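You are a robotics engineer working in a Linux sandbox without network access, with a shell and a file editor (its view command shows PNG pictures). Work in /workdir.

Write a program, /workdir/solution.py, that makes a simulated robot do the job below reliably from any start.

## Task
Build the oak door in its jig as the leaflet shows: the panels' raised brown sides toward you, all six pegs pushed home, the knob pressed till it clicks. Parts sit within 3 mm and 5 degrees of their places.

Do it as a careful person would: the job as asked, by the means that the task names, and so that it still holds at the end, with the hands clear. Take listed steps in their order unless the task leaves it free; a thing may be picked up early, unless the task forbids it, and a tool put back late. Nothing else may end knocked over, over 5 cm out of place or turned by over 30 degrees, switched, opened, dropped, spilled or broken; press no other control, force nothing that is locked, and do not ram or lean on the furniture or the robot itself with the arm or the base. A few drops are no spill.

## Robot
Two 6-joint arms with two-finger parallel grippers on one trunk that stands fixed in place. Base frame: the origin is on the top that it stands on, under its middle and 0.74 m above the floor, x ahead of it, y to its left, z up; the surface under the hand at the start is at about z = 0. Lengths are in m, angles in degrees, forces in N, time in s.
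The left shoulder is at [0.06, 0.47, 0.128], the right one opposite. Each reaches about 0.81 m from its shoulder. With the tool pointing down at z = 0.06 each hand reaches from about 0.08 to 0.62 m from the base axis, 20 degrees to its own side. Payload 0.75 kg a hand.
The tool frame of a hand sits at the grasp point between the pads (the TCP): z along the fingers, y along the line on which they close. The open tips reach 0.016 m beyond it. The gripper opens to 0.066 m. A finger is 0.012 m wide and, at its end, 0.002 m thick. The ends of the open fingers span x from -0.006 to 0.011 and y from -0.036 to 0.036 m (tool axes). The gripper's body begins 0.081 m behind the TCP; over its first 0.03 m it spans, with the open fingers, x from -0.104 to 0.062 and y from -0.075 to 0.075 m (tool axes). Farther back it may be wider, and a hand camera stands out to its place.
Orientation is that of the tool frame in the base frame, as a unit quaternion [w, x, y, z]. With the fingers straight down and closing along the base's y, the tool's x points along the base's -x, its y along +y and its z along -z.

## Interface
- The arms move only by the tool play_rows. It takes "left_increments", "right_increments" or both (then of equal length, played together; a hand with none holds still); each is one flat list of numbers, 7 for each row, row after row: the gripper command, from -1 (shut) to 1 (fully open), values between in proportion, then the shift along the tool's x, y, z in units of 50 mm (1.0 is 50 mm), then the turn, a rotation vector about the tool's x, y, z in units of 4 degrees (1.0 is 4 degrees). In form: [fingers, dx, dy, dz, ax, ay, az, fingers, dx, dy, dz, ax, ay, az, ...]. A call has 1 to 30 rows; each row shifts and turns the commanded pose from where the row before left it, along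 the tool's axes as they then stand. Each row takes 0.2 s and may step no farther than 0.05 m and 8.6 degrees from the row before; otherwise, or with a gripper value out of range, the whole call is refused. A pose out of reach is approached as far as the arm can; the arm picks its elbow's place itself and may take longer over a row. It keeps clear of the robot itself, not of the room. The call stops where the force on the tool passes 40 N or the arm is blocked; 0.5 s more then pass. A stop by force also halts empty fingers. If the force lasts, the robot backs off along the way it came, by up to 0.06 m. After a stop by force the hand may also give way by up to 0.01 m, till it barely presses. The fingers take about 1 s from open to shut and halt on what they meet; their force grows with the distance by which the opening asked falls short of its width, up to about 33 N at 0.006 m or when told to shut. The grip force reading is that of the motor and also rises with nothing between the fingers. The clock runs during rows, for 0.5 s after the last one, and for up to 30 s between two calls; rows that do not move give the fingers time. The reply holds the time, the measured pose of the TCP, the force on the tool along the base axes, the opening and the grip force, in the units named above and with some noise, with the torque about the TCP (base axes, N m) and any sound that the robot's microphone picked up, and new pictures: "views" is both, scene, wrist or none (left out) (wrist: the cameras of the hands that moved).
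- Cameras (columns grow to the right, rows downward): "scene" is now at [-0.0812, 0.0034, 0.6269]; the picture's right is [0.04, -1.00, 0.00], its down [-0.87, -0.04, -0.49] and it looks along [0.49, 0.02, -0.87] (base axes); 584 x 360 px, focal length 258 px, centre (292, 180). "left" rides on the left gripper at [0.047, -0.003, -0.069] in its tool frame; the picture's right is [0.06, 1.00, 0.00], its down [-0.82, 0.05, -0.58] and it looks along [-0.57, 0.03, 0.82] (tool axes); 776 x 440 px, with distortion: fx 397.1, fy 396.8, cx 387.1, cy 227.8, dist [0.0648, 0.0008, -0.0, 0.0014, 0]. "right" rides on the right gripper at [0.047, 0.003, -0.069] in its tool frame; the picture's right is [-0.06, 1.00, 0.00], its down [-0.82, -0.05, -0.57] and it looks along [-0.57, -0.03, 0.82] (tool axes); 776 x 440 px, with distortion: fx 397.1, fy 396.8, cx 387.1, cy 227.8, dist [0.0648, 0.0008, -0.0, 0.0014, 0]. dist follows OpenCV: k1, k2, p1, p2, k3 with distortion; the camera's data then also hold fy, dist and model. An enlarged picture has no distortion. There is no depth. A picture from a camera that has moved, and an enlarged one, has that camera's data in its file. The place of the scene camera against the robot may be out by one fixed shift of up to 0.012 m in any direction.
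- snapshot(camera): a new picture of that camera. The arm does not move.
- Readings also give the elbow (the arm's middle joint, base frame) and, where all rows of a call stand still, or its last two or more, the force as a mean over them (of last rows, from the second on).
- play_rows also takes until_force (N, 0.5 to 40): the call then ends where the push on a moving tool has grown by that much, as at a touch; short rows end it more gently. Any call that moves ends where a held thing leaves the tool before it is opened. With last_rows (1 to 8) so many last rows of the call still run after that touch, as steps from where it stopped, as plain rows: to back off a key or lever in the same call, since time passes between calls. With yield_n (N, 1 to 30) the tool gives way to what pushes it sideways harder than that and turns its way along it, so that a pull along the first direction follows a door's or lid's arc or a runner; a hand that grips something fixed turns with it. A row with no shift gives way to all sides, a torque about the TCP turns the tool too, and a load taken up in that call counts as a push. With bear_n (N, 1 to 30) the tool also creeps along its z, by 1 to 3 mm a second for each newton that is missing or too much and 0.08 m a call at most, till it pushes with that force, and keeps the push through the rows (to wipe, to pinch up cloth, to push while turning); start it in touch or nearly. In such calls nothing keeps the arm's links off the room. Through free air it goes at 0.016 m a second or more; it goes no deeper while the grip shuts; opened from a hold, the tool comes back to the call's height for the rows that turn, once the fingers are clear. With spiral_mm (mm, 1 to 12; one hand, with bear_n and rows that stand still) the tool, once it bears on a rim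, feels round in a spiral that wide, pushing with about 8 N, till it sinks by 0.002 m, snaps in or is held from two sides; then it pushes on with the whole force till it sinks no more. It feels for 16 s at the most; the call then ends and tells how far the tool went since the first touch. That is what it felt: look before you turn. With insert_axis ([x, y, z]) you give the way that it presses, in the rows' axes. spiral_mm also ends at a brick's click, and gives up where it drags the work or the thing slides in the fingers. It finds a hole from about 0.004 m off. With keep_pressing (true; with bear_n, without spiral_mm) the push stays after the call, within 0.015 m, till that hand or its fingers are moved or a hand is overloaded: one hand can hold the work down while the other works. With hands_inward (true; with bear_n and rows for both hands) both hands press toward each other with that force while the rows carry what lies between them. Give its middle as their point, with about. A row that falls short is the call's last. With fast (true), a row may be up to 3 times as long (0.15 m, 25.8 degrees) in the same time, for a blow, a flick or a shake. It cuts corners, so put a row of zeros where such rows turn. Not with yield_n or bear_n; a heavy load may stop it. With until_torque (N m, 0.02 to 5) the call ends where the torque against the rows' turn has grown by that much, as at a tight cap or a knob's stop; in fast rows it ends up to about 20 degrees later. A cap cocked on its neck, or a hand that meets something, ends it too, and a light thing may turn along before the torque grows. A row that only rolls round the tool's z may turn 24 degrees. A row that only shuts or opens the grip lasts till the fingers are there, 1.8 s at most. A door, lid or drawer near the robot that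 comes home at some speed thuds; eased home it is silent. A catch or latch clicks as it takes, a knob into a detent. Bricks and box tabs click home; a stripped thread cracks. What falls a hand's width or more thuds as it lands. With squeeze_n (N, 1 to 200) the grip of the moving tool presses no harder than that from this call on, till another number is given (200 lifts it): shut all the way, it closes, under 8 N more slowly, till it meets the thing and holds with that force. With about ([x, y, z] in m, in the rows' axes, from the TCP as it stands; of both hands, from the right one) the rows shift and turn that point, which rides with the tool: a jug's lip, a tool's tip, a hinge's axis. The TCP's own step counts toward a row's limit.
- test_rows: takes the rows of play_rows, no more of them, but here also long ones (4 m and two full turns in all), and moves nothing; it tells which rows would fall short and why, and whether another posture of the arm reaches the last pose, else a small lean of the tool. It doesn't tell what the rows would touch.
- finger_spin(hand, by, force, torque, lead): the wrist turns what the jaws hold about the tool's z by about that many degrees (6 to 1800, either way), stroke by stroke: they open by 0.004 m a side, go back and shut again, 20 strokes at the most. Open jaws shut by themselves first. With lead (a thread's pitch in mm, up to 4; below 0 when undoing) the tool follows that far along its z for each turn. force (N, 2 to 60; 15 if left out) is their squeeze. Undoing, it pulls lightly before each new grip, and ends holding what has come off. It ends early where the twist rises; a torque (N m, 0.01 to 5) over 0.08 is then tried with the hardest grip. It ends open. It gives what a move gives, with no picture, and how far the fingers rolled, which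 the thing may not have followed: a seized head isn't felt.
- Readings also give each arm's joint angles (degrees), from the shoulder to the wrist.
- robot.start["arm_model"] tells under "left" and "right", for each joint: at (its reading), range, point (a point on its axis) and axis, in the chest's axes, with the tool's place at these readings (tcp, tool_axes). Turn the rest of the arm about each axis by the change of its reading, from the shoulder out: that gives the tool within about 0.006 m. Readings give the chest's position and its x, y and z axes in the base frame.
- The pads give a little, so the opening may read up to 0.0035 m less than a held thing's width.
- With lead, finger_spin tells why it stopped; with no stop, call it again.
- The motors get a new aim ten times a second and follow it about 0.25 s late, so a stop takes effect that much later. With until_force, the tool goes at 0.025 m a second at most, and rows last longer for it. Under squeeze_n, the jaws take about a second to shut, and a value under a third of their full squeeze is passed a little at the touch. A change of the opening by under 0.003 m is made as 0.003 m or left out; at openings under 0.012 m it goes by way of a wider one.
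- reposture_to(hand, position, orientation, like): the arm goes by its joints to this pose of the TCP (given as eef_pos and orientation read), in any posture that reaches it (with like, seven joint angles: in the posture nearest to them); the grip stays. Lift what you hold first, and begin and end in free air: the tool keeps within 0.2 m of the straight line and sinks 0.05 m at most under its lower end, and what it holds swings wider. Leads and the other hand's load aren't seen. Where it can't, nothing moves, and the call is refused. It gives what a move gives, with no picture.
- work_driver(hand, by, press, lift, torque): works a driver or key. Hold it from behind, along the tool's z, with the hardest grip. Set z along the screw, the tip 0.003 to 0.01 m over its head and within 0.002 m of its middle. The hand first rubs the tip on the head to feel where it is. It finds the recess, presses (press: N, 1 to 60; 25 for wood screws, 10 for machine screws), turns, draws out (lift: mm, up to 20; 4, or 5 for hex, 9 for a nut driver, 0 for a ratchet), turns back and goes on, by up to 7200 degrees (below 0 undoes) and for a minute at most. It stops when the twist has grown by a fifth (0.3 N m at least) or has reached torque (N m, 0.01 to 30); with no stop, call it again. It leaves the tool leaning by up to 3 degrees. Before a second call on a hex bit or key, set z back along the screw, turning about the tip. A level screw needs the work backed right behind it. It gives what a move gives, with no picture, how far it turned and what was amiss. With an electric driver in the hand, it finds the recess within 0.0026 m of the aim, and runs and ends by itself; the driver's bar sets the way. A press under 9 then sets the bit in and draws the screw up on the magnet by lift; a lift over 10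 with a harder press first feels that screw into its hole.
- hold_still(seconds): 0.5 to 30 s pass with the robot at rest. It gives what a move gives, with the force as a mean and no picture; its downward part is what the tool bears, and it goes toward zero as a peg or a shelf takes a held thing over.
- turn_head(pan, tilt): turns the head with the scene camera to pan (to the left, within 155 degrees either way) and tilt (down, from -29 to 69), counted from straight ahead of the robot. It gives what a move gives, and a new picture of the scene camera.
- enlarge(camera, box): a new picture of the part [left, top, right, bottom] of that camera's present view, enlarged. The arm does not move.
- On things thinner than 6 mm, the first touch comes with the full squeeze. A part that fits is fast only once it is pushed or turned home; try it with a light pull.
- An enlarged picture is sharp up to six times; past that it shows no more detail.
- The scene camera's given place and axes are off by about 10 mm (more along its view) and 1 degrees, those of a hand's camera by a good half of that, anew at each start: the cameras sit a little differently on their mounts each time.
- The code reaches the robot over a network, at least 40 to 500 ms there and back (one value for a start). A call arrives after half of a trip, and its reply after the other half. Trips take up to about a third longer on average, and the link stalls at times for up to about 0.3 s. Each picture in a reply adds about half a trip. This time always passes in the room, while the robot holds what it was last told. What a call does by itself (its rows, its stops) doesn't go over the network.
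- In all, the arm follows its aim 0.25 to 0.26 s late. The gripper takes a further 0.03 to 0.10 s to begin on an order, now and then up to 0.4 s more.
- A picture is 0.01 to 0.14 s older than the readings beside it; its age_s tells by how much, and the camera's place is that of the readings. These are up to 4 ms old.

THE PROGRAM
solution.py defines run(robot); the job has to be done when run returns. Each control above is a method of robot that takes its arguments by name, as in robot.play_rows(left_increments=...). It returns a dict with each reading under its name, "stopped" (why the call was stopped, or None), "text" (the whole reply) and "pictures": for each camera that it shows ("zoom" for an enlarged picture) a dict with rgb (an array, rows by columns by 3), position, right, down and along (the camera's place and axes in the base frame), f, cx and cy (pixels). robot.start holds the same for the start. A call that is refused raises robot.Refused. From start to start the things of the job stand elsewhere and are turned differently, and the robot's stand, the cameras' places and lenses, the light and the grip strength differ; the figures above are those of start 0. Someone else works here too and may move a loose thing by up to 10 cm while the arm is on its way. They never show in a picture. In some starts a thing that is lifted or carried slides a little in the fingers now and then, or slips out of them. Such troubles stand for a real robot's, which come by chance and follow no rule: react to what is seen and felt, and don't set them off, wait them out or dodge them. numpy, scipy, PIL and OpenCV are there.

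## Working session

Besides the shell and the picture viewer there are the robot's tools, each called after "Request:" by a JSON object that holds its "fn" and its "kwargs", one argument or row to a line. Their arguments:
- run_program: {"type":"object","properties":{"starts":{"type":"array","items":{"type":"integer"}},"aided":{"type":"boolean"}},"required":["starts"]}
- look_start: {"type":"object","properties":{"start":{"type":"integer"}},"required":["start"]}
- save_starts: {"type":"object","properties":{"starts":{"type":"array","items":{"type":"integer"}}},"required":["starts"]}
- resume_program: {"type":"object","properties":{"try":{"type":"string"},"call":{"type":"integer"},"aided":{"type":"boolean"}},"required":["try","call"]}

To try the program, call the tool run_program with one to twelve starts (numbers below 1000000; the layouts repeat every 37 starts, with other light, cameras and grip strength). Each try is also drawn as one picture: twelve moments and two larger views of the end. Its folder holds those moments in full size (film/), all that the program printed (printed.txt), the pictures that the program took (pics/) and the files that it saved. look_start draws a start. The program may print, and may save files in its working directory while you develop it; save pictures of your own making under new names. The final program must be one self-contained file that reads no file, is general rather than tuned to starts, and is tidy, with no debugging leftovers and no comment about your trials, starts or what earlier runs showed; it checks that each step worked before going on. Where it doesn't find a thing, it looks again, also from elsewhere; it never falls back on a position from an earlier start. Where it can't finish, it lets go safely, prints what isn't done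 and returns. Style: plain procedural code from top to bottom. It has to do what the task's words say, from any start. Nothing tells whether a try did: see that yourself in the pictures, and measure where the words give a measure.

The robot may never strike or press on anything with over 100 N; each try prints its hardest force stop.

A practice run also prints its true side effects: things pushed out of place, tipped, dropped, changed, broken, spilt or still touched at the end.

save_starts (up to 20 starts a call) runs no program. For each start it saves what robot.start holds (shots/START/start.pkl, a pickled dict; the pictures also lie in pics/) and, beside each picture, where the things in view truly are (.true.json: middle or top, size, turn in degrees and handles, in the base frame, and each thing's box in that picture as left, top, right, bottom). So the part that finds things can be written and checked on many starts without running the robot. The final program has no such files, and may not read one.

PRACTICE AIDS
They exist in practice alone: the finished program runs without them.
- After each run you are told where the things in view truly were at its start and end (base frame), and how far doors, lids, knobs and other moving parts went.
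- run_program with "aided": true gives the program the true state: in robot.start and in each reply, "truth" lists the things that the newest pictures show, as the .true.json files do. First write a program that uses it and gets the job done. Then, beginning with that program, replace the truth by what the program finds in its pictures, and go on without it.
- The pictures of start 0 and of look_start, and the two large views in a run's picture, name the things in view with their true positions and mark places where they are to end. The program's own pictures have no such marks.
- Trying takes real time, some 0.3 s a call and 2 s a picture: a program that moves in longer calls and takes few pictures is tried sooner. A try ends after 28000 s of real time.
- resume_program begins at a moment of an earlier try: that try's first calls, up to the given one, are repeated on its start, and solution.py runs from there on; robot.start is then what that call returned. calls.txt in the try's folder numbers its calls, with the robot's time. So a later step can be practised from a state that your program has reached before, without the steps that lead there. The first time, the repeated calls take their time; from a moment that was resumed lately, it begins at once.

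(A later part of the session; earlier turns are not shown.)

```bash
cd /workdir && cat src/a_geom.py src/b_kin.py src/c_shapes.py src/d_kit.py
```

```text
import itertools
import math
from types import SimpleNamespace as Record

import cv2
import numpy as np
from scipy.spatial import ConvexHull
from scipy.spatial.transform import Rotation

MM = 0.001
DEG = math.pi / 180
EX, EY, EZ = np.eye(3)


# ---------------------------------------------------------------- poses (4 x 4 matrices)

def pose(position=(0, 0, 0), rotation=None):
    T = np.eye(4)
    T[:3, 3] = position
    if rotation is not None:
        T[:3, :3] = rotation
    return T


def rot(vector):
    return cv2.Rodrigues(np.asarray(vector, float).reshape(3, 1))[0]


def rotvec(R):
    return Rotation.from_matrix(R[:3, :3]).as_rotvec()


def inv(T):
    return pose(-T[:3, :3].T @ T[:3, 3], T[:3, :3].T)


def apply(T, points):
    return np.asarray(points, float) @ T[:3, :3].T + T[:3, 3]


def unit(v):
    v = np.asarray(v, float)
    return v / (np.linalg.norm(v, axis=-1, keepdims=True) + 1e-12)


def norm(v):
    return float(np.linalg.norm(v))


def frame(position, y, z):
    """The pose with this z axis and its y axis as near to y as can be."""
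    z = unit(z)
    x = unit(np.cross(y, z))
    return pose(position, np.column_stack([x, np.cross(z, x), z]))


def shifted(T, shift):
    return pose(T[:3, 3] + shift, T[:3, :3])


def nudged(T, step):
    """T shifted by step[:3] and turned about its own origin by step[3:], in outer axes."""
    return pose(T[:3, 3] + step[:3], rot(step[3:]) @ T[:3, :3])


def gap(A, B):
    """The step for which nudged(A, step) is B."""
    return np.r_[B[:3, 3] - A[:3, 3], rotvec(B[:3, :3] @ A[:3, :3].T)]


def turned_about(T, point, vector):
    R = rot(vector)
    return pose(point + R @ (T[:3, 3] - point), R @ T[:3, :3])


# ---------------------------------------------------------------- arm kinematics
# Joints: waist, shoulder, elbow, forearm roll, wrist pitch, wrist roll (radians, signs as on the right arm).

HANDS = ("left", "right")
OTHER = {"left": "right", "right": "left"}
SHOULDER = {"left": np.array([0.06, 0.47, 0.128]), "right": np.array([0.06, -0.47, 0.128])}
MIRROR = {"left": np.array([-1, 1, 1, -1, 1, -1]), "right": np.ones(6)}
UPPER_ARM, UPPER_BEND = math.hypot(0.3, 0.05955), math.atan2(0.05955, 0.3)
FOREARM, HAND_LENGTH = 0.3, 0.1998
JOINT_LOW = np.array([-140, -75, 20, -172, 11, -172]) * DEG
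JOINT_HIGH = np.array([140, 68, 165, 172, 123, 172]) * DEG


def rot_y(a):
    c, s = math.cos(a), math.sin(a)
    return np.array([[c, 0, s], [0, 1, 0], [-s, 0, c]])


def rot_z(a):
    c, s = math.cos(a), math.sin(a)
    return np.array([[c, -s, 0], [s, c, 0], [0, 0, 1]])


def build_of(hand):
    """An arm as it is built: the pose of its shoulder, and what each joint truly has beyond its reading."""
    return Record(base=pose(SHOULDER[hand]), offset=np.zeros(6))


IDEAL = {hand: build_of(hand) for hand in HANDS}


def chain(build, q):
    """The tool pose, and a point on and the direction of each joint's axis."""
    q = q + build.offset
    shoulder, waist = build.base[:3, 3], build.base[:3, :3] @ rot_z(q[0])
    elbow = shoulder + waist @ rot_y(q[1] + UPPER_BEND)[:, 2] * UPPER_ARM
    fore = waist @ rot_y(q[1] + q[2]) @ rot_z(q[3])
    wrist = elbow + fore[:, 2] * FOREARM
    tool = fore @ rot_y(q[4]) @ rot_z(q[5])
    points = np.array([shoulder, shoulder, elbow, wrist, wrist, wrist])
    axes = np.array([waist[:, 2], waist[:, 1], waist[:, 1], fore[:, 2], fore[:, 1], tool[:, 2]])
    return pose(wrist + tool[:, 2] * HAND_LENGTH, tool), points, axes


def forward(build, q):
    return chain(build, q)[0]


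def joint_rates(build, q, point=None):
    """How the point (the tool's own if none is given) shifts, and the tool turns, with each joint."""
    T, points, axes = chain(build, q)
    return np.vstack([np.cross(axes, (T[:3, 3] if point is None else point) - points).T, axes.T])


def wrap(a):
    return (a + math.pi) % (2 * math.pi) - math.pi


def posture(build, T, margin=0.0):
    """The readings, elbow up, at which the tool is at T and the joints keep the margin from their ends; or None."""
    T = inv(build.base) @ T
    w = T[:3, 3] - T[:3, 2] * HAND_LENGTH
    span = norm(w)
    if not 0.05 < span < UPPER_ARM + FOREARM:
        return None
    lean = math.atan2(math.hypot(w[0], w[1]), w[2])
    upper = lean - math.acos((UPPER_ARM ** 2 + span ** 2 - FOREARM ** 2) / (2 * UPPER_ARM * span))
    fore = lean + math.acos((FOREARM ** 2 + span ** 2 - UPPER_ARM ** 2) / (2 * FOREARM * span))
    waist, shoulder = math.atan2(w[1], w[0]), upper - UPPER_BEND
    M = (rot_z(waist) @ rot_y(fore)).T @ T[:3, :3]
    q = wrap(np.array([waist, shoulder, fore - shoulder, math.atan2(M[1, 2], M[0, 2]),
                       math.acos(min(1.0, max(-1.0, M[2, 2]))), math.atan2(M[2, 1], -M[2, 0])]) - build.offset)
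    return q if joint_room(q) >= margin else None


def joint_room(q):
    return min((q - JOINT_LOW).min(), (JOINT_HIGH - q).min())


def weight_torques(build, q, load=0.0):
    """The torque of the arm's own weight, and of a load at the tool, about each joint."""
    T, points, axes = chain(build, q)
    torques = np.zeros(6)
    for last, middle, mass in ((2, (points[1] + points[2]) / 2, 0.8), (3, 0.6 * points[2] + 0.4 * points[3], 0.75),
                               (6, apply(T, (-0.012, 0, -0.125)), 0.85), (6, T[:3, 3], load)):
        lever = middle - points[:last]
        torques[:last] += 9.81 * mass * (lever[:, 0] * axes[:last, 1] - lever[:, 1] * axes[:last, 0])
    return torques


def read_pose(reply, hand):
    w, x, y, z = reply[hand + "_orientation"]
    return pose(reply[hand + "_eef_pos"], Rotation.from_quat([x, y, z, w]).as_matrix())


def read_joints(reply, hand):
    """The joint readings, sharpened with the more finely read places of the tool and the elbow."""
    q = np.delete(np.array(reply[hand + "_joint angles"], float), 2) * DEG * MIRROR[hand]
    T, points, axes = chain(IDEAL[hand], q)
    elbow = np.zeros((3, 6))
    elbow[:, :2] = np.cross(axes[:2], points[2] - points[:2]).T
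    weight = np.r_[[1 / 0.0001] * 3, [1 / 0.001] * 3, [1 / 0.0003] * 3, [1 / 0.0006] * 6]
    A = np.vstack([joint_rates(IDEAL[hand], q), elbow, np.eye(6)])
    b = np.r_[gap(T, read_pose(reply, hand)), np.array(reply[hand + "_elbow"]) - points[2], np.zeros(6)]
    return q + np.linalg.lstsq(A * weight[:, None], b * weight, rcond=None)[0]


# ---------------------------------------------------------------- shapes (given in mm, kept in m)
# A shape is a union of convex solids, with points sampled along their edges and round their holes.

TABLE, PINE, BOARD, OAK, BURL, WALNUT, BRASS, BLACK, HOLE, PAPER = range(10)
COLOUR = np.log([[104, 130, 104], [240, 208, 146], [205, 156, 96], [244, 216, 208], [206, 138, 100],
                 [104, 66, 48], [214, 146, 70], [42, 42, 42], [84, 62, 52], [250, 250, 245]])


def solid(corners, material):
    corners = np.array(corners, float) * MM
    planes = []
    for plane in ConvexHull(corners).equations:
        if all(np.abs(plane - p).max() > 1e-6 for p in planes):
            planes.append(plane)
    planes = np.array(planes)
    middle = (corners.min(0) + corners.max(0)) / 2
    return Record(corners=corners, normals=planes[:, :3], offsets=-planes[:, 3], material=material,
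                  middle=middle, radius=np.linalg.norm(corners - middle, axis=1).max())


def corners_of(*sides):
    return list(itertools.product(*sides))


def box(xs, ys, zs, material):
    return solid(corners_of(xs, ys, zs), material)


def about(middle, half):
    return middle - half, middle + half


def turned_solid(profile, material, sides=16):
    """A convex solid round the x axis, from pairs of x and radius."""
    angles = (np.arange(sides) + 0.5) * 2 * math.pi / sides
    grow = 1 + 0.5 * (1 - math.cos(math.pi / sides))
    return solid([(x, r * grow * math.cos(a), r * grow * math.sin(a)) for x, r in profile for a in angles], material)


def solid_edges(s):
    on = np.abs(s.corners @ s.normals.T - s.offsets) < 1e-6
    for i, j in itertools.combinations(range(len(s.normals)), 2):
        shared = s.corners[on[:, i] & on[:, j]]
        if len(shared) >= 2:
            along = shared @ np.cross(s.normals[i], s.normals[j])
            if np.ptp(along) > 1e-7:
                yield shared[along.argmin()], shared[along.argmax()], s.normals[i], s.normals[j]


def spread(count):
    """For evenly spaced samples, how many spacings each stands for when the finer ones are left out."""
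    index = np.arange(count) - count // 2
    return np.where(index == 0, 4 * count, index & -index)


def shape(solids, holes=()):
    """holes: (y, z, radius, x of the face), bored along x."""
    rows = []
    for s in solids:
        for a, b, first, second in solid_edges(s):
            count = max(1, int(norm(b - a) / MM))
            for t, worth in zip((np.arange(count) + 0.5) / count, spread(count)):
                rows.append(np.r_[a + t * (b - a), unit(b - a), first, second, worth * norm(b - a) / count, 0])
    for y, z, radius, x in holes:
        for angle, worth in zip(np.arange(32) * math.pi / 16, spread(32)):
            out = np.array([0, math.cos(angle), math.sin(angle)])
            rows.append(np.r_[(np.array([x, y, z]) + radius * out) * MM, np.cross(EX, out), np.sign(x) * EX, -out,
                              max(worth, 2) * radius * MM * math.pi / 8, 1])
    rows = np.array(rows)
    corners = np.vstack([s.corners for s in solids])
    return Record(solids=solids, points=rows[:, :3], tangents=rows[:, 3:6], first=rows[:, 6:9], second=rows[:, 9:12],
                  spacing=rows[:, 12], is_hole=rows[:, 13] > 0, low=corners.min(0), high=corners.max(0))


# ---------------------------------------------------------------- the kit
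# Fixtures are given in the jig's axes: origin on the table under its middle, x away from the robot, y along it.
# A part's axes are those that it has in the finished door, with the origin at its middle.

RAIL_PITCH = 157.5 * MM
BAYS = (-RAIL_PITCH / 2, RAIL_PITCH / 2)


def jig_block(xs, ys):
    top = corners_of((xs[0] + 3, xs[1] - 3), (ys[0] + 3, ys[1] - 3), [44])
    return solid(corners_of(xs, ys, (12, 39.5)) + top, PINE)


def jig_shape():
    solids = [box((-50, 50), (-210, 210), (0, 12), BOARD)]
    for side in (-1, 1):
        solids += [jig_block(about(22 * s, 12), about(79 * side, 30)) for s in (-1, 1)]
        solids.append(jig_block((-20, 20), about(192.5 * side, 12)))
    return shape(solids)


def peg_rack_shape():
    solids = [box((0, 109), (-87.5, 87.5), (0, 6), PINE)]
    solids += [box((x, x + 19), (-87.5, 87.5), (6, 44), PINE) for x in (0, 90)]
    return shape(solids)


def stile_rack_shape():
    solids = [box((-12, 12), (-103, 103), (0, 6), PINE)]
    for y in (-115, 115):
        solids.append(box((-55, 55), about(y, 12), (0, 8), PINE))
        solids += [box(xs, about(y, 12), (8, 18), PINE) for xs in ((-55, -40), (-20, 20), (40, 55))]
    return shape(solids)


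def stand_shape():
    solids = [box(xs, (-105, 105), (0, 34), PINE) for xs in ((-105, -89.2), (-80.8, -65))]
    solids += [box((-89.2, -80.8), ys, (0, 34), PINE) for ys in ((-105, -89.5), (-60.5, -14.5), (14.5, 60.5), (89.5, 105))]
    solids += [box(xs, (-30, 30), (0, 6), PINE) for xs in ((-65, -16), (16, 59))]
    for x in (0, 75):
        solids.append(box(about(x, 16), (-80, 80), (0, 9), PINE))
        for side in (-1, 1):
            solids.append(box(about(x, 16), (65.3 * side, 80 * side), (9, 50), PINE))
            solids.append(box(about(x + 10 * side, 6), (-57.5, 57.5), (9, 18), PINE))
            solids += [box(about(x + 10 * s, 6), (57.5 * side, 65.3 * side), (9, 50), PINE) for s in (-1, 1)]
    return shape(solids)


def stile_shape(up, knob_at=None):
    """up is 1 where the groove opens upward and -1 where it opens downward."""
    solids = [box(xs, (-180, 180), (-22.5, 22.5), OAK) for xs in ((-9.5, -3.8), (3.8, 9.5))]
    solids.append(box((-3.8, 3.8), (-180, 180), (-22.5 * up, -7.5 * up), OAK))
    for side in (-1, 1):
        solids.append(box((-3.8, 3.8), (171.4 * side, 180 * side), (-7.5 * up, 22.5 * up), OAK))
        solids.append(box((-3.8, 3.8), (13.9 * side, 143.6 * side), (-7.5 * up, 13.5 * up), OAK))
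    holes = [(y, 5.5 * up, 4.2) for y in (-157.5, 0, 157.5)] + ([] if knob_at is None else [(knob_at, 2.5, 4.2)])
    return shape(solids, [hole + (x,) for hole in holes for x in (-9.5, 9.5)])


def rail_shape(grooves):
    """grooves: the sides (-1, 1) along y that have one."""
    solids = [box(xs, (-22.5, 22.5), (-62.5, 62.5), OAK) for xs in ((-9.5, -3.8), (3.8, 9.5))]
    solids.append(box((-3.8, 3.8), [side * (13.5 if side in grooves else 22.5) for side in (-1, 1)], (-62.5, 62.5), OAK))
    for end in (-1, 1):
        solids.append(solid(corners_of((-3.5, 3.5), (-13.5, 13.5), (62.5 * end, 87.5 * end))
                            + corners_of((-3.5, 3.5), (-10.5, 10.5), [90.5 * end]), OAK))
    return shape(solids, [(0, z, 4.4, x) for z in (-79.5, 79.5) for x in (-3.5, 3.5)])


def panel_shape():
    return shape([box((-3, 3), (-64, 64), (-70.5, 70.5), BURL),
                  solid(corners_of([-3], (-54, 54), (-60.5, 60.5)) + corners_of([-8.5], (-38, 38), (-44.5, 44.5)), BURL),
                  box((3, 5.5), (-54, 54), (-60.5, 60.5), OAK)])


def peg_shape():
    """The origin is where the head meets the shank."""
    return shape([turned_solid([(-18, 6.5), (-17, 7.5), (0, 7.5)], WALNUT),
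                  turned_solid([(0, 3.9), (20, 3.9), (24, 2)], WALNUT, 12)])


def knob_shape():
    return shape([turned_solid([(-27, 5), (-25.5, 10), (-22.5, 12.7), (-16, 12.7), (-12, 9), (-10, 7)], BRASS),
                  turned_solid([(-10, 7), (-5, 7)], BRASS), turned_solid([(-5, 7), (-2, 9), (0, 9)], BRASS),
                  turned_solid([(0, 3.9), (10, 3.9)], BRASS, 12)])


def leaflet_shape():
    """A tent of card, in slices so that boxes round them fit it closely."""
    def level(z):
        return corners_of(about(0, 96.5 - 95 * z / 265), (-210, 210), [z])
    return shape([solid(level(z) + level(z + 53), PAPER) for z in range(0, 265, 53)])


FIXTURES = {"jig": (jig_shape(), (0, 0, 0)), "peg rack": (peg_rack_shape(), (-0.075, 0.335, 0)),
            "stile rack": (stile_rack_shape(), (0.13, 0.19, 0)), "stand": (stand_shape(), (0.01, -0.33, 0))}
PEG_HOMES = [(-0.075, 0.2675 + 0.045 * i) for i in range(4)] + [(0.015, 0.2675 + 0.045 * i) for i in range(2)]
PLAIN_STILE, KNOB_STILE = stile_shape(1), stile_shape(-1, -80)
RAILS = {grooves: rail_shape(grooves) for grooves in ((), (-1,), (1,), (-1, 1))}
PANEL, PEG, KNOB, LEAFLET = panel_shape(), peg_shape(), knob_shape(), leaflet_shape()
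```

```bash
cd /workdir && cat src/e_fit.py src/f_body.py src/g_plan.py
```

```text
# ---------------------------------------------------------------- fitting shapes to pictures
# A node is a pose that may ride on another node. A thing is a node with a shape; a view is a picture on a node.

def node(local, parent=None, **more):
    return Record(local=np.array(local), parent=parent, **more)


def thing(name, its_shape, local, parent=None):
    return node(local, parent, name=name, shape=its_shape)


def place(n):
    return n.local if n.parent is None else place(n.parent) @ n.local


def put(n, T):
    n.local = np.array(T) if n.parent is None else inv(place(n.parent)) @ T


def attach(n, parent):
    T = place(n)
    n.parent = parent
    put(n, T)


def rides_on(n, other):
    return n is not None and (n is other or rides_on(n.parent, other))


def camera_pose(picture):
    return frame(picture["position"], picture["down"], picture["along"])


def view_of(picture, camera, blockers=()):
    """blockers: the robot's parts as they stood for this picture."""
    image = cv2.GaussianBlur(np.asarray(picture["rgb"], np.float32), (0, 0), 0.6)
    return Record(image=image, camera=camera, f=picture["f"], centre=np.array([picture["cx"], picture["cy"]]) - 0.5,
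                  size=np.array(image.shape[1::-1]), blockers=list(blockers))


def project(view, points):
    """Pixels and depths."""
    p = apply(inv(place(view.camera)), points)
    return view.centre + view.f * p[..., :2] / np.maximum(p[..., 2:], 1e-4), p[..., 2]


def in_picture(view, pixels, depth, margin=2):
    return (depth > 0.015) & np.all((pixels >= margin) & (pixels <= view.size - 1 - margin), axis=-1)


def rays_through(view, pixels):
    return unit(np.column_stack([(pixels - view.centre) / view.f, np.ones(len(pixels))])) @ place(view.camera)[:3, :3].T


def cast(origin, rays, things):
    """What each ray meets first: its range, material, surface normal and the index of the thing (-1: the table)."""
    reach = np.where(rays[:, 2] < -1e-3, -origin[2] / np.minimum(rays[:, 2], -1e-3), 9.0)
    material, normal, owner = np.full(len(rays), TABLE), np.tile(EZ, (len(rays), 1)), np.full(len(rays), -1)
    for index, t in enumerate(things):
        T = place(t)
        o, d = (origin - T[:3, 3]) @ T[:3, :3], rays @ T[:3, :3]
        with np.errstate(divide="ignore", invalid="ignore"):
            a, b = (t.shape.low - o) / d, (t.shape.high - o) / d
            near = np.flatnonzero(np.maximum(np.minimum(a, b).max(1), 0) <= np.minimum(np.maximum(a, b).min(1), reach))
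        if not len(near):
            continue
        d = d[near]
        for s in t.shape.solids:
            facing, room = d @ s.normals.T, s.offsets - s.normals @ o
            ranges = room / np.where(np.abs(facing) < 1e-12, 1e-12, facing)
            entering = np.where(facing <= -1e-12, ranges, -np.inf)
            enter, leave = entering.max(1), np.where(facing > -1e-12, ranges, np.inf).min(1)
            hit = (enter < leave) & (enter > 0.012) & (enter < reach[near])
            if hit.any():
                k = near[hit]
                reach[k], material[k], owner[k] = enter[hit], s.material, index
                normal[k] = s.normals[entering[hit].argmax(1)] @ T[:3, :3].T
    return reach, material, normal, owner


def opponent(log_rgb):
    """Brightness and two colour differences, the latter weighed up since shadows leave them alone."""
    r, g, b = np.moveaxis(log_rgb, -1, 0)
    return np.stack([(r + g + b) / 3, 2.0 * (r - g), 1.5 * (g - b)], axis=-1)


def expected_colour(material, normal):
    return opponent(COLOUR[material] + np.log(0.68 + 0.32 * normal[:, 2:] * np.where(normal[:, 2:] > 0, 1, 0.5)))


def edge_samples(view, targets, things, step):
    """Points on the targets' edges that should show in the view, with the change of colour expected across each."""
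    eye = place(view.camera)[:3, 3]
    found = []
    for t in targets:
        T, s = place(t), t.shape
        own_eye = (eye - T[:3, 3]) @ T[:3, :3]
        sight = own_eye - s.points
        first, second = (sight * s.first).sum(1) > 0, (sight * s.second).sum(1) > 0
        smooth = (s.first * s.second).sum(1) > 0.87
        keep = np.where(s.is_hole, (unit(sight) * s.first).sum(1) > 0.3, np.where(smooth, first != second, first | second))
        k = np.flatnonzero(keep)
        points = apply(T, s.points[k])
        pixels, depth = project(view, points)
        along = (project(view, points + s.tangents[k] @ T[:3, :3].T * 1e-4)[0] - pixels) / 1e-4
        keep = in_picture(view, pixels, depth, 4) & (np.linalg.norm(along, axis=1) * s.spacing[k] >= step)
        k, points, pixels, along = k[keep], points[keep], pixels[keep], unit(along[keep])
        across = np.column_stack([-along[:, 1], along[:, 0]])
        inward = ((project(view, points + s.second[k] @ T[:3, :3].T * 1e-4)[0] - pixels) * across).sum(1) > 0
        found.append((np.full(len(k), next(i for i, u in enumerate(things) if u is t)), k, points, pixels, across,
                      np.where(s.is_hole[k], np.where(inward, 1, -1), 0),
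                      s.is_hole[k] & ((unit(sight[k]) * s.second[k]).sum(1) > 0.25)))
    owner, index, points, pixels, across, hole, lip = (np.concatenate(column) for column in zip(*found))
    rays = rays_through(view, np.vstack([pixels, pixels - 1.3 * across, pixels + 1.3 * across]))
    reach, material, normal, met = (a.reshape((3, len(points)) + a.shape[1:])
                                    for a in cast(eye, rays, things + view.blockers))
    material[1][hole < 0] = material[2][hole > 0] = HOLE
    change = expected_colour(material[2], normal[2]) - expected_colour(material[1], normal[1])
    differs = (material[1] != material[2]) | ((normal[1] * normal[2]).sum(1) < 0.87)
    stepped = np.abs(((rays.reshape(3, -1, 3)[2] * reach[2][:, None] - rays.reshape(3, -1, 3)[1] * reach[1][:, None])
                      * normal[1]).sum(1)) > 3 * MM
    own = (met[1] == owner) | (met[2] == owner)
    behind_robot = ((material[1] == BLACK) & (met[1] != owner) & (reach[1] < reach[0] - 3 * MM)) | \
                   ((material[2] == BLACK) & (met[2] != owner) & (reach[2] < reach[0] - 3 * MM))
    keep = (reach[0] > np.linalg.norm(points - eye, axis=1) - 0.4 * MM) & (differs | stepped) & own & ~behind_robot
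    return Record(view=view, owner=owner[keep], index=index[keep], points=points[keep], pixels=pixels[keep],
                  across=across[keep], change=change[keep], faint=(~differs | lip | (norm_rows(change) < 0.1))[keep])


def norm_rows(a):
    return np.linalg.norm(a, axis=-1)


def edge_profiles(samples, reach):
    """How well the picture shows the expected edge at each whole pixel across it, and that edge's finer offset."""
    steps = np.arange(-reach - 3, reach + 4)
    along = samples.across[:, ::-1] * (1, -1)
    line = samples.pixels[:, None] + steps[None, :, None] * samples.across[:, None]
    colours = sum(cv2.remap(samples.view.image, (line + k * along[:, None]).astype(np.float32), None, cv2.INTER_LINEAR,
                            borderMode=cv2.BORDER_REPLICATE) for k in (-1.5, 0, 1.5)) / 3
    features = opponent(np.log(colours + 14))
    change = (features[:, 4:] + features[:, 3:-1] - features[:, 1:-3] - features[:, :-4]) / 2
    size = norm_rows(change)
    likeness = (change * unit(samples.change)[:, None]).sum(2) / (size + 1e-6)
    likeness = np.where(samples.faint[:, None], 0.6 * np.abs(change[..., 0]) / (size + 1e-6), np.clip(1.5 * likeness, 0, 1))
    slope = norm_rows(colours[:, 3:-1] - colours[:, 1:-3])
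    before, here, after = slope[:, :-2], slope[:, 1:-1], slope[:, 2:]
    peak = (here >= before) & (here > after)
    score = peak * (likeness * np.clip((size - 0.035) / (size + 0.07) * 1.3, 0, 1))[:, 1:-1]
    return score, steps[3:-3] + np.where(peak, 0.5 * (after - before) / np.maximum(2 * here - before - after, 1e-6), 0)


def edge_rates(samples, things, free):
    """Pixels that each sample moves across its edge for each unit of each free node's six own-axis motions."""
    C = place(samples.view.camera)
    p = apply(inv(C), samples.points)
    pull = np.column_stack([samples.across, -(samples.across * p[:, :2]).sum(1) / p[:, 2]]) * (samples.view.f / p[:, 2:])
    pull = pull @ C[:3, :3].T
    rates = np.zeros((len(p), 6 * len(free)))
    for i, (n, _) in enumerate(free):
        sign = np.array([rides_on(t, n) for t in things], float)[samples.owner] - rides_on(samples.view.camera, n)
        T = place(n)
        own = pull @ T[:3, :3] * sign[:, None]
        rates[:, 6 * i:6 * i + 6] = np.hstack([own, np.cross(apply(inv(T), samples.points), own)])
    return rates


def best_guess(score, rates, prior, reach):
    """The motion (in spreads of the prior) that lays most samples on edges, by an annealed random search."""
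    random = np.random.default_rng(0)
    leverage = ((rates @ np.linalg.inv(np.eye(len(prior)) + rates.T @ rates / 4)) * rates).sum(1)
    chance = np.minimum(leverage, 12 * leverage.mean()) + 0.25 * leverage.mean()
    pick = random.choice(len(score), 450, p=chance / chance.sum())
    gain = min(1.0, len(score) / 60)
    score, rates = score[pick], rates[pick].astype(np.float32)
    base = (np.arange(len(score)) * score.shape[1])[None]
    guesses = np.vstack([np.zeros(len(prior)), random.normal(size=(1400, len(prior))) * 1.2 - prior])
    for blur, kept in ((reach / 5, 150), (reach / 8, 80), (reach / 13, 40), (1.6, 15), (1.2, 1)):
        blur = max(blur, 1.2)
        offsets = np.arange(score.shape[1])
        kernel = np.exp(-0.5 * ((offsets[:, None] - offsets) / blur) ** 2).astype(np.float32)
        soft = (score.astype(np.float32) ** 3 @ kernel ** 3) ** (1 / 3)
        soft = soft - soft.mean(1, keepdims=True)
        soft[:, [0, -1]] = 0
        at = np.clip(np.rint(guesses.astype(np.float32) @ rates.T).astype(np.int32) + reach, 0, 2 * reach)
        merit = gain * soft.ravel()[base + at].mean(1) - 0.004 * ((guesses + prior) ** 2).sum(1)
        guesses = guesses[np.argsort(-merit)[:kept]]
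        if kept > 1:
            shake = np.linalg.cholesky(np.linalg.inv(4 * np.eye(len(prior)) + rates.T @ rates / len(rates) / (0.5 * blur) ** 2))
            children = np.repeat(guesses, 900 // kept, 0)
            guesses = np.vstack([guesses, children + random.normal(size=children.shape) @ shake.T])
    return guesses[0]


def settle_on_edges(score, offset, rates, prior, guess):
    """Robust least squares from the guess on. Gives the motion, its covariance and each sample's support."""
    for width in (2.0, 1.5, 1.1, 0.9, 0.8, 0.8):
        miss = offset - (rates @ guess)[:, None]
        pull = score * np.exp(-0.5 * (miss / width) ** 2)
        best = pull.argmax(1)
        rows = np.arange(len(best))
        weight = pull[rows, best]
        information = np.eye(len(prior)) + rates.T @ (rates * weight[:, None]) / 4
        guess = np.linalg.solve(information, rates.T @ (weight * offset[rows, best]) / 4 - prior)
    support = (score * (np.abs(offset - (rates @ guess)[:, None]) < 1.5)).max(1) > 0.25
    return guess, np.linalg.inv(information), support


def fit(views, targets, things, free, reaches=(24, 6), step=7, search=True):
    """Move the free nodes until the targets' edges lie on the pictures' edges.

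    free: pairs of a node and how far it may be off (three shifts and three turns in its own axes).
    Gives the share of each target's samples that found an edge, their number, and the free nodes' uncertainty."""
    spreads = np.concatenate([np.maximum(s, 1e-7) for _, s in free]) if free else np.zeros(0)
    moved = np.zeros(len(spreads))
    result = Record(share={t.name: 0.0 for t in targets}, count={t.name: 0 for t in targets}, overall=0.0, total=0,
                    covariance=np.diag(spreads ** 2), moved=moved.reshape(-1, 6))
    for reach in reaches:
        batches = [b for b in (edge_samples(v, targets, things, step) for v in views) if len(b.owner)]
        if not batches:
            return result
        score, offset = (np.vstack(a) for a in zip(*[edge_profiles(b, reach) for b in batches]))
        rates = np.vstack([edge_rates(b, things, free) for b in batches]) * spreads
        owner = np.concatenate([b.owner for b in batches])
        moving = np.abs(rates).sum(1) > 1e-3
        guess = np.zeros(len(spreads))
        if search and reach > 6 and moving.any():
            guess = best_guess(score[moving], rates[moving], moved, reach)
        guess, covariance, support = settle_on_edges(score, offset, rates, moved, guess)
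        moved = moved + guess
        for (n, _), motion in zip(free, (guess * spreads).reshape(-1, 6)):
            n.local = n.local @ pose(motion[:3], rot(motion[3:]))
    for i, t in enumerate(things):
        if t.name in result.count and (owner == i).any():
            result.share[t.name], result.count[t.name] = float(support[owner == i].mean()), int((owner == i).sum())
    result.overall, result.total = float(support.mean()), len(support)
    result.covariance = covariance * np.outer(spreads, spreads)
    result.moved = moved.reshape(-1, 6)
    return result


def slack(shift_mm, turn_deg):
    """How far a node may be off, from one or three values each."""
    return np.r_[np.broadcast_to(shift_mm, 3) * MM, np.broadcast_to(turn_deg, 3) * DEG]


# ---------------------------------------------------------------- the robot's own shape, and clearance

OPEN = 0.066
FINGER_TIP, FINGER_ROOT = ((-1.6, 8.4), (-0.1, 1.5), 16.5), ((-22.8, 20), (5.8, 27.9), -42)


def finger_shapes(side):
    """The outer and the inner part of the finger on that side (-1, 1) of the tool's y."""
    (tip_x, tip_y, tip_z), (root_x, root_y, root_z) = FINGER_TIP, FINGER_ROOT
    root = corners_of(root_x, np.multiply(root_y, side), [root_z])
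    return (shape([solid(corners_of(tip_x, np.multiply(tip_y, side), [tip_z]) + root, BLACK)]),
            shape([solid(root + corners_of((-29, 25), (7 * side, 31 * side), [-60]), BLACK)]))


FINGERS = {side: finger_shapes(side) for side in (-1, 1)}
PALM = shape([box((-29, 25), (-64, 64), (-81, -72), BLACK), box((-31, 33), (-74, 74), (-116, -81), BLACK),
              box((-31, 33), (-24, 24), (-205, -116), BLACK), box((-104, -31), (-24, 24), (-140, -90), BLACK),
              box((36, 62), (-12, 12), (-92, -74), BLACK)])
LIMB = shape([box((-34, 34), (-34, 34), (-25, 325), BLACK)])
PEDESTAL = shape([turned_solid([(0, 104), (14, 104)], BLACK, 8), turned_solid([(14, 74), (85, 74), (165, 45)], BLACK, 8)])
POST = shape([box((-42, 42), (-42, 42), (0, 14), BLACK), box((-16, 16), (-16, 16), (14, 480), BLACK)])


def finger_balls():
    """Balls (x, y, z, radius in mm) that cover the finger on the side of +y."""
    (tip_x, tip_y, tip_z), (root_x, root_y, root_z) = FINGER_TIP, FINGER_ROOT
    balls = []
    for z in (15, 11, 7, 2, -4, -11, -19, -28, -38):
        t = (tip_z - z) / (tip_z - root_z)
        xs, ys = (np.array(a) + t * (np.array(b) - a) for a, b in ((tip_x, root_x), (tip_y, root_y)))
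        r = (ys[1] - ys[0]) / 2
        balls += [(x, ys.mean(), z, r) for x in np.linspace(xs[0] + 0.7 * r, xs[1] - 0.7 * r, 4)]
    return np.array(balls + [(x, 18, z, 13) for x in (-18, -2, 14) for z in (-52, -70)]) * MM


FINGER_BALLS = finger_balls()
PALM_BALLS = np.array([(x, y, -99, 21) for x in (-16, 18) for y in np.linspace(-60, 60, 6)]
                      + [(0, 0, z, 38) for z in (-130, -165, -200)]
                      + [(-45, 0, -118, 22), (-78, -8, -114, 28), (-78, 8, -114, 28), (50, 0, -72, 14), (38, 0, -82, 12)]) * MM


def boxes_of(things):
    """Every solid of the things as a box: turns, middles and half sizes."""
    turns, middles, halves = [np.eye(3)], [np.array([0, 0, -1.0])], [np.array([9, 9, 1.0])]
    for t in things:
        T = place(t)
        for s in t.shape.solids:
            turns.append(T[:3, :3])
            middles.append(apply(T, s.middle))
            halves.append(np.ptp(s.corners, axis=0) / 2)
    return Record(turns=np.array(turns), middles=np.array(middles), halves=np.array(halves))


def box_gaps(boxes, points, within=0.15):
    """Each point's distance from the nearest box (the table is one); distances above within are not exact."""
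    low, high = points.min(0) - within, points.max(0) + within
    extent = np.einsum("bij,bj->bi", np.abs(boxes.turns), boxes.halves)
    near = np.all((boxes.middles + extent > low) & (boxes.middles - extent < high), axis=1)
    if not near.any():
        return np.full(len(points), within)
    outside = np.abs((points[None] - boxes.middles[near, None]) @ boxes.turns[near]) - boxes.halves[near, None]
    deepest = np.maximum(np.maximum(outside[..., 0], outside[..., 1]), outside[..., 2])
    outside = np.maximum(outside, 0)
    return (np.sqrt(np.einsum("bpi,bpi->bp", outside, outside)) + np.minimum(deepest, 0)).min(0)


def hand_balls(opening):
    finger = FINGER_BALLS + (0, opening / 2, 0, 0)
    return np.vstack([finger, finger * (1, -1, 1, 1), PALM_BALLS])


def limb_balls(points):
    """Balls along the forearm and the outer part of the upper arm, from the points of chain()."""
    shoulder, elbow, wrist = points[1], points[2], points[3]
    along = np.array([0.0, 0.14, 0.28, 0.42, 0.56, 0.7, 0.85])[:, None]
    return np.vstack([np.column_stack([elbow + along * (wrist - elbow), [0.055, 0.05, 0.048, 0.046, 0.044, 0.04, 0.038]]),
                      np.column_stack([shoulder + along[4:] * (elbow - shoulder), [0.045] * 3])])


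def surface_points(its_shape, spacing=0.008):
    """Points along a shape's edges."""
    points = its_shape.points[(its_shape.spacing >= spacing * 0.7) & ~its_shape.is_hole]
    points = np.vstack([points] + [s.corners for s in its_shape.solids])
    return points[np.unique(np.round(points / (0.7 * spacing)), axis=0, return_index=True)[1]]



# ---------------------------------------------------------------- finding a way
# A space is what one arm has to keep clear of, with the fingers' opening and the points of what they carry.

JOINT_REACH = np.array([0.7, 0.7, 0.5, 0.3, 0.3, 0.15])


def space_of(build, things, opening=OPEN, load=None):
    return Record(build=build, boxes=boxes_of(things), balls=hand_balls(opening),
                  load=np.zeros((0, 3)) if load is None else load)


def clearance(space, q, within=0.12):
    T, points, _ = chain(space.build, q)
    ends = np.vstack([np.column_stack([apply(T, space.balls[:, :3]), space.balls[:, 3]]),
                      np.column_stack([apply(T, space.load), np.zeros(len(space.load))])])
    limb = limb_balls(points)
    own = np.minimum(segment_gaps(ends[:, :3], points[1], points[2]) - 0.045,
                     segment_gaps(ends[:, :3], points[2], points[3] + 0.4 * (points[2] - points[3])) - 0.02)
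    return min((box_gaps(space.boxes, ends[:, :3], within) - ends[:, 3]).min(), 6 * (own - ends[:, 3]).min(),
               (box_gaps(space.boxes, limb[:, :3], within) - limb[:, 3]).min())


def segment_gaps(points, a, b):
    t = np.clip((points - a) @ (b - a) / ((b - a) @ (b - a)), 0, 1)
    return norm_rows(points - a - t[:, None] * (b - a))


def travel(a, b):
    return norm((b - a) * JOINT_REACH)


def joint_way(space, start, goal, margin=0.03):
    """Joint sets between which straight joint moves keep the margin (less near a tight start or goal), or None."""
    ends = [(q, clearance(space, q) - 0.003) for q in (start, goal)]

    def spare(q):
        return clearance(space, q) - min([margin] + [room + 0.12 * travel(q, end) for end, room in ends])

    def free_until(a, b):
        done, length = 0.0, max(travel(a, b), 1e-9)
        last = a
        while True:
            q = a + (b - a) * min(done / length, 1.0)
            room = spare(q)
            if room < 0:
                return last
            if done >= length:
                return b
            last, done = q, done + min(max(0.008, room), 0.06)

    if free_until(start, goal) is goal:
        return [start, goal]
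    random = np.random.default_rng(1)
    low = np.maximum(JOINT_LOW + 0.1, np.minimum(start, goal) - 0.9)
    high = np.minimum(JOINT_HIGH - 0.1, np.maximum(start, goal) + 0.9)
    trees = [[(start, None)], [(goal, None)]]

    def grow(tree, target):
        parent = min(tree, key=lambda twig: travel(twig[0], target))
        end = free_until(parent[0], target)
        if end is target or travel(end, parent[0]) > 0.01:
            tree.append((end, parent))
            return tree[-1]
        return None

    def root_path(twig):
        return [] if twig is None else root_path(twig[1]) + [twig[0]]

    for attempt in range(500):
        side = attempt % 2
        target = random.uniform(low, high)
        if attempt % 8 < 4:
            target = trees[side][random.integers(len(trees[side]))][0] + random.normal(size=6) * 0.2 + (0, -0.25, -0.1, 0, 0, 0)
            target = np.clip(target, JOINT_LOW + 0.1, JOINT_HIGH - 0.1)
        first = grow(trees[side], target)
        second = first and grow(trees[1 - side], first[0])
        if second and second[0] is first[0]:
            way = root_path(first) + root_path(second)[-2::-1]
            way = way[::-1] if side else way
            for _ in range(40):
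                i, j = sorted(random.choice(len(way) - 1, 2))
                a, b = (way[k] + (way[k + 1] - way[k]) * random.uniform() * random.integers(2) for k in (i, j))
                b = way[j + 1] if random.integers(2) else b
                if i < j and free_until(a, b) is b:
                    way = way[:i + 1] + [a, b] + way[j + 1:]
                    way = way[:1] + [q for before, q in zip(way, way[1:]) if travel(before, q) > 1e-6]
            return way
    return None
```

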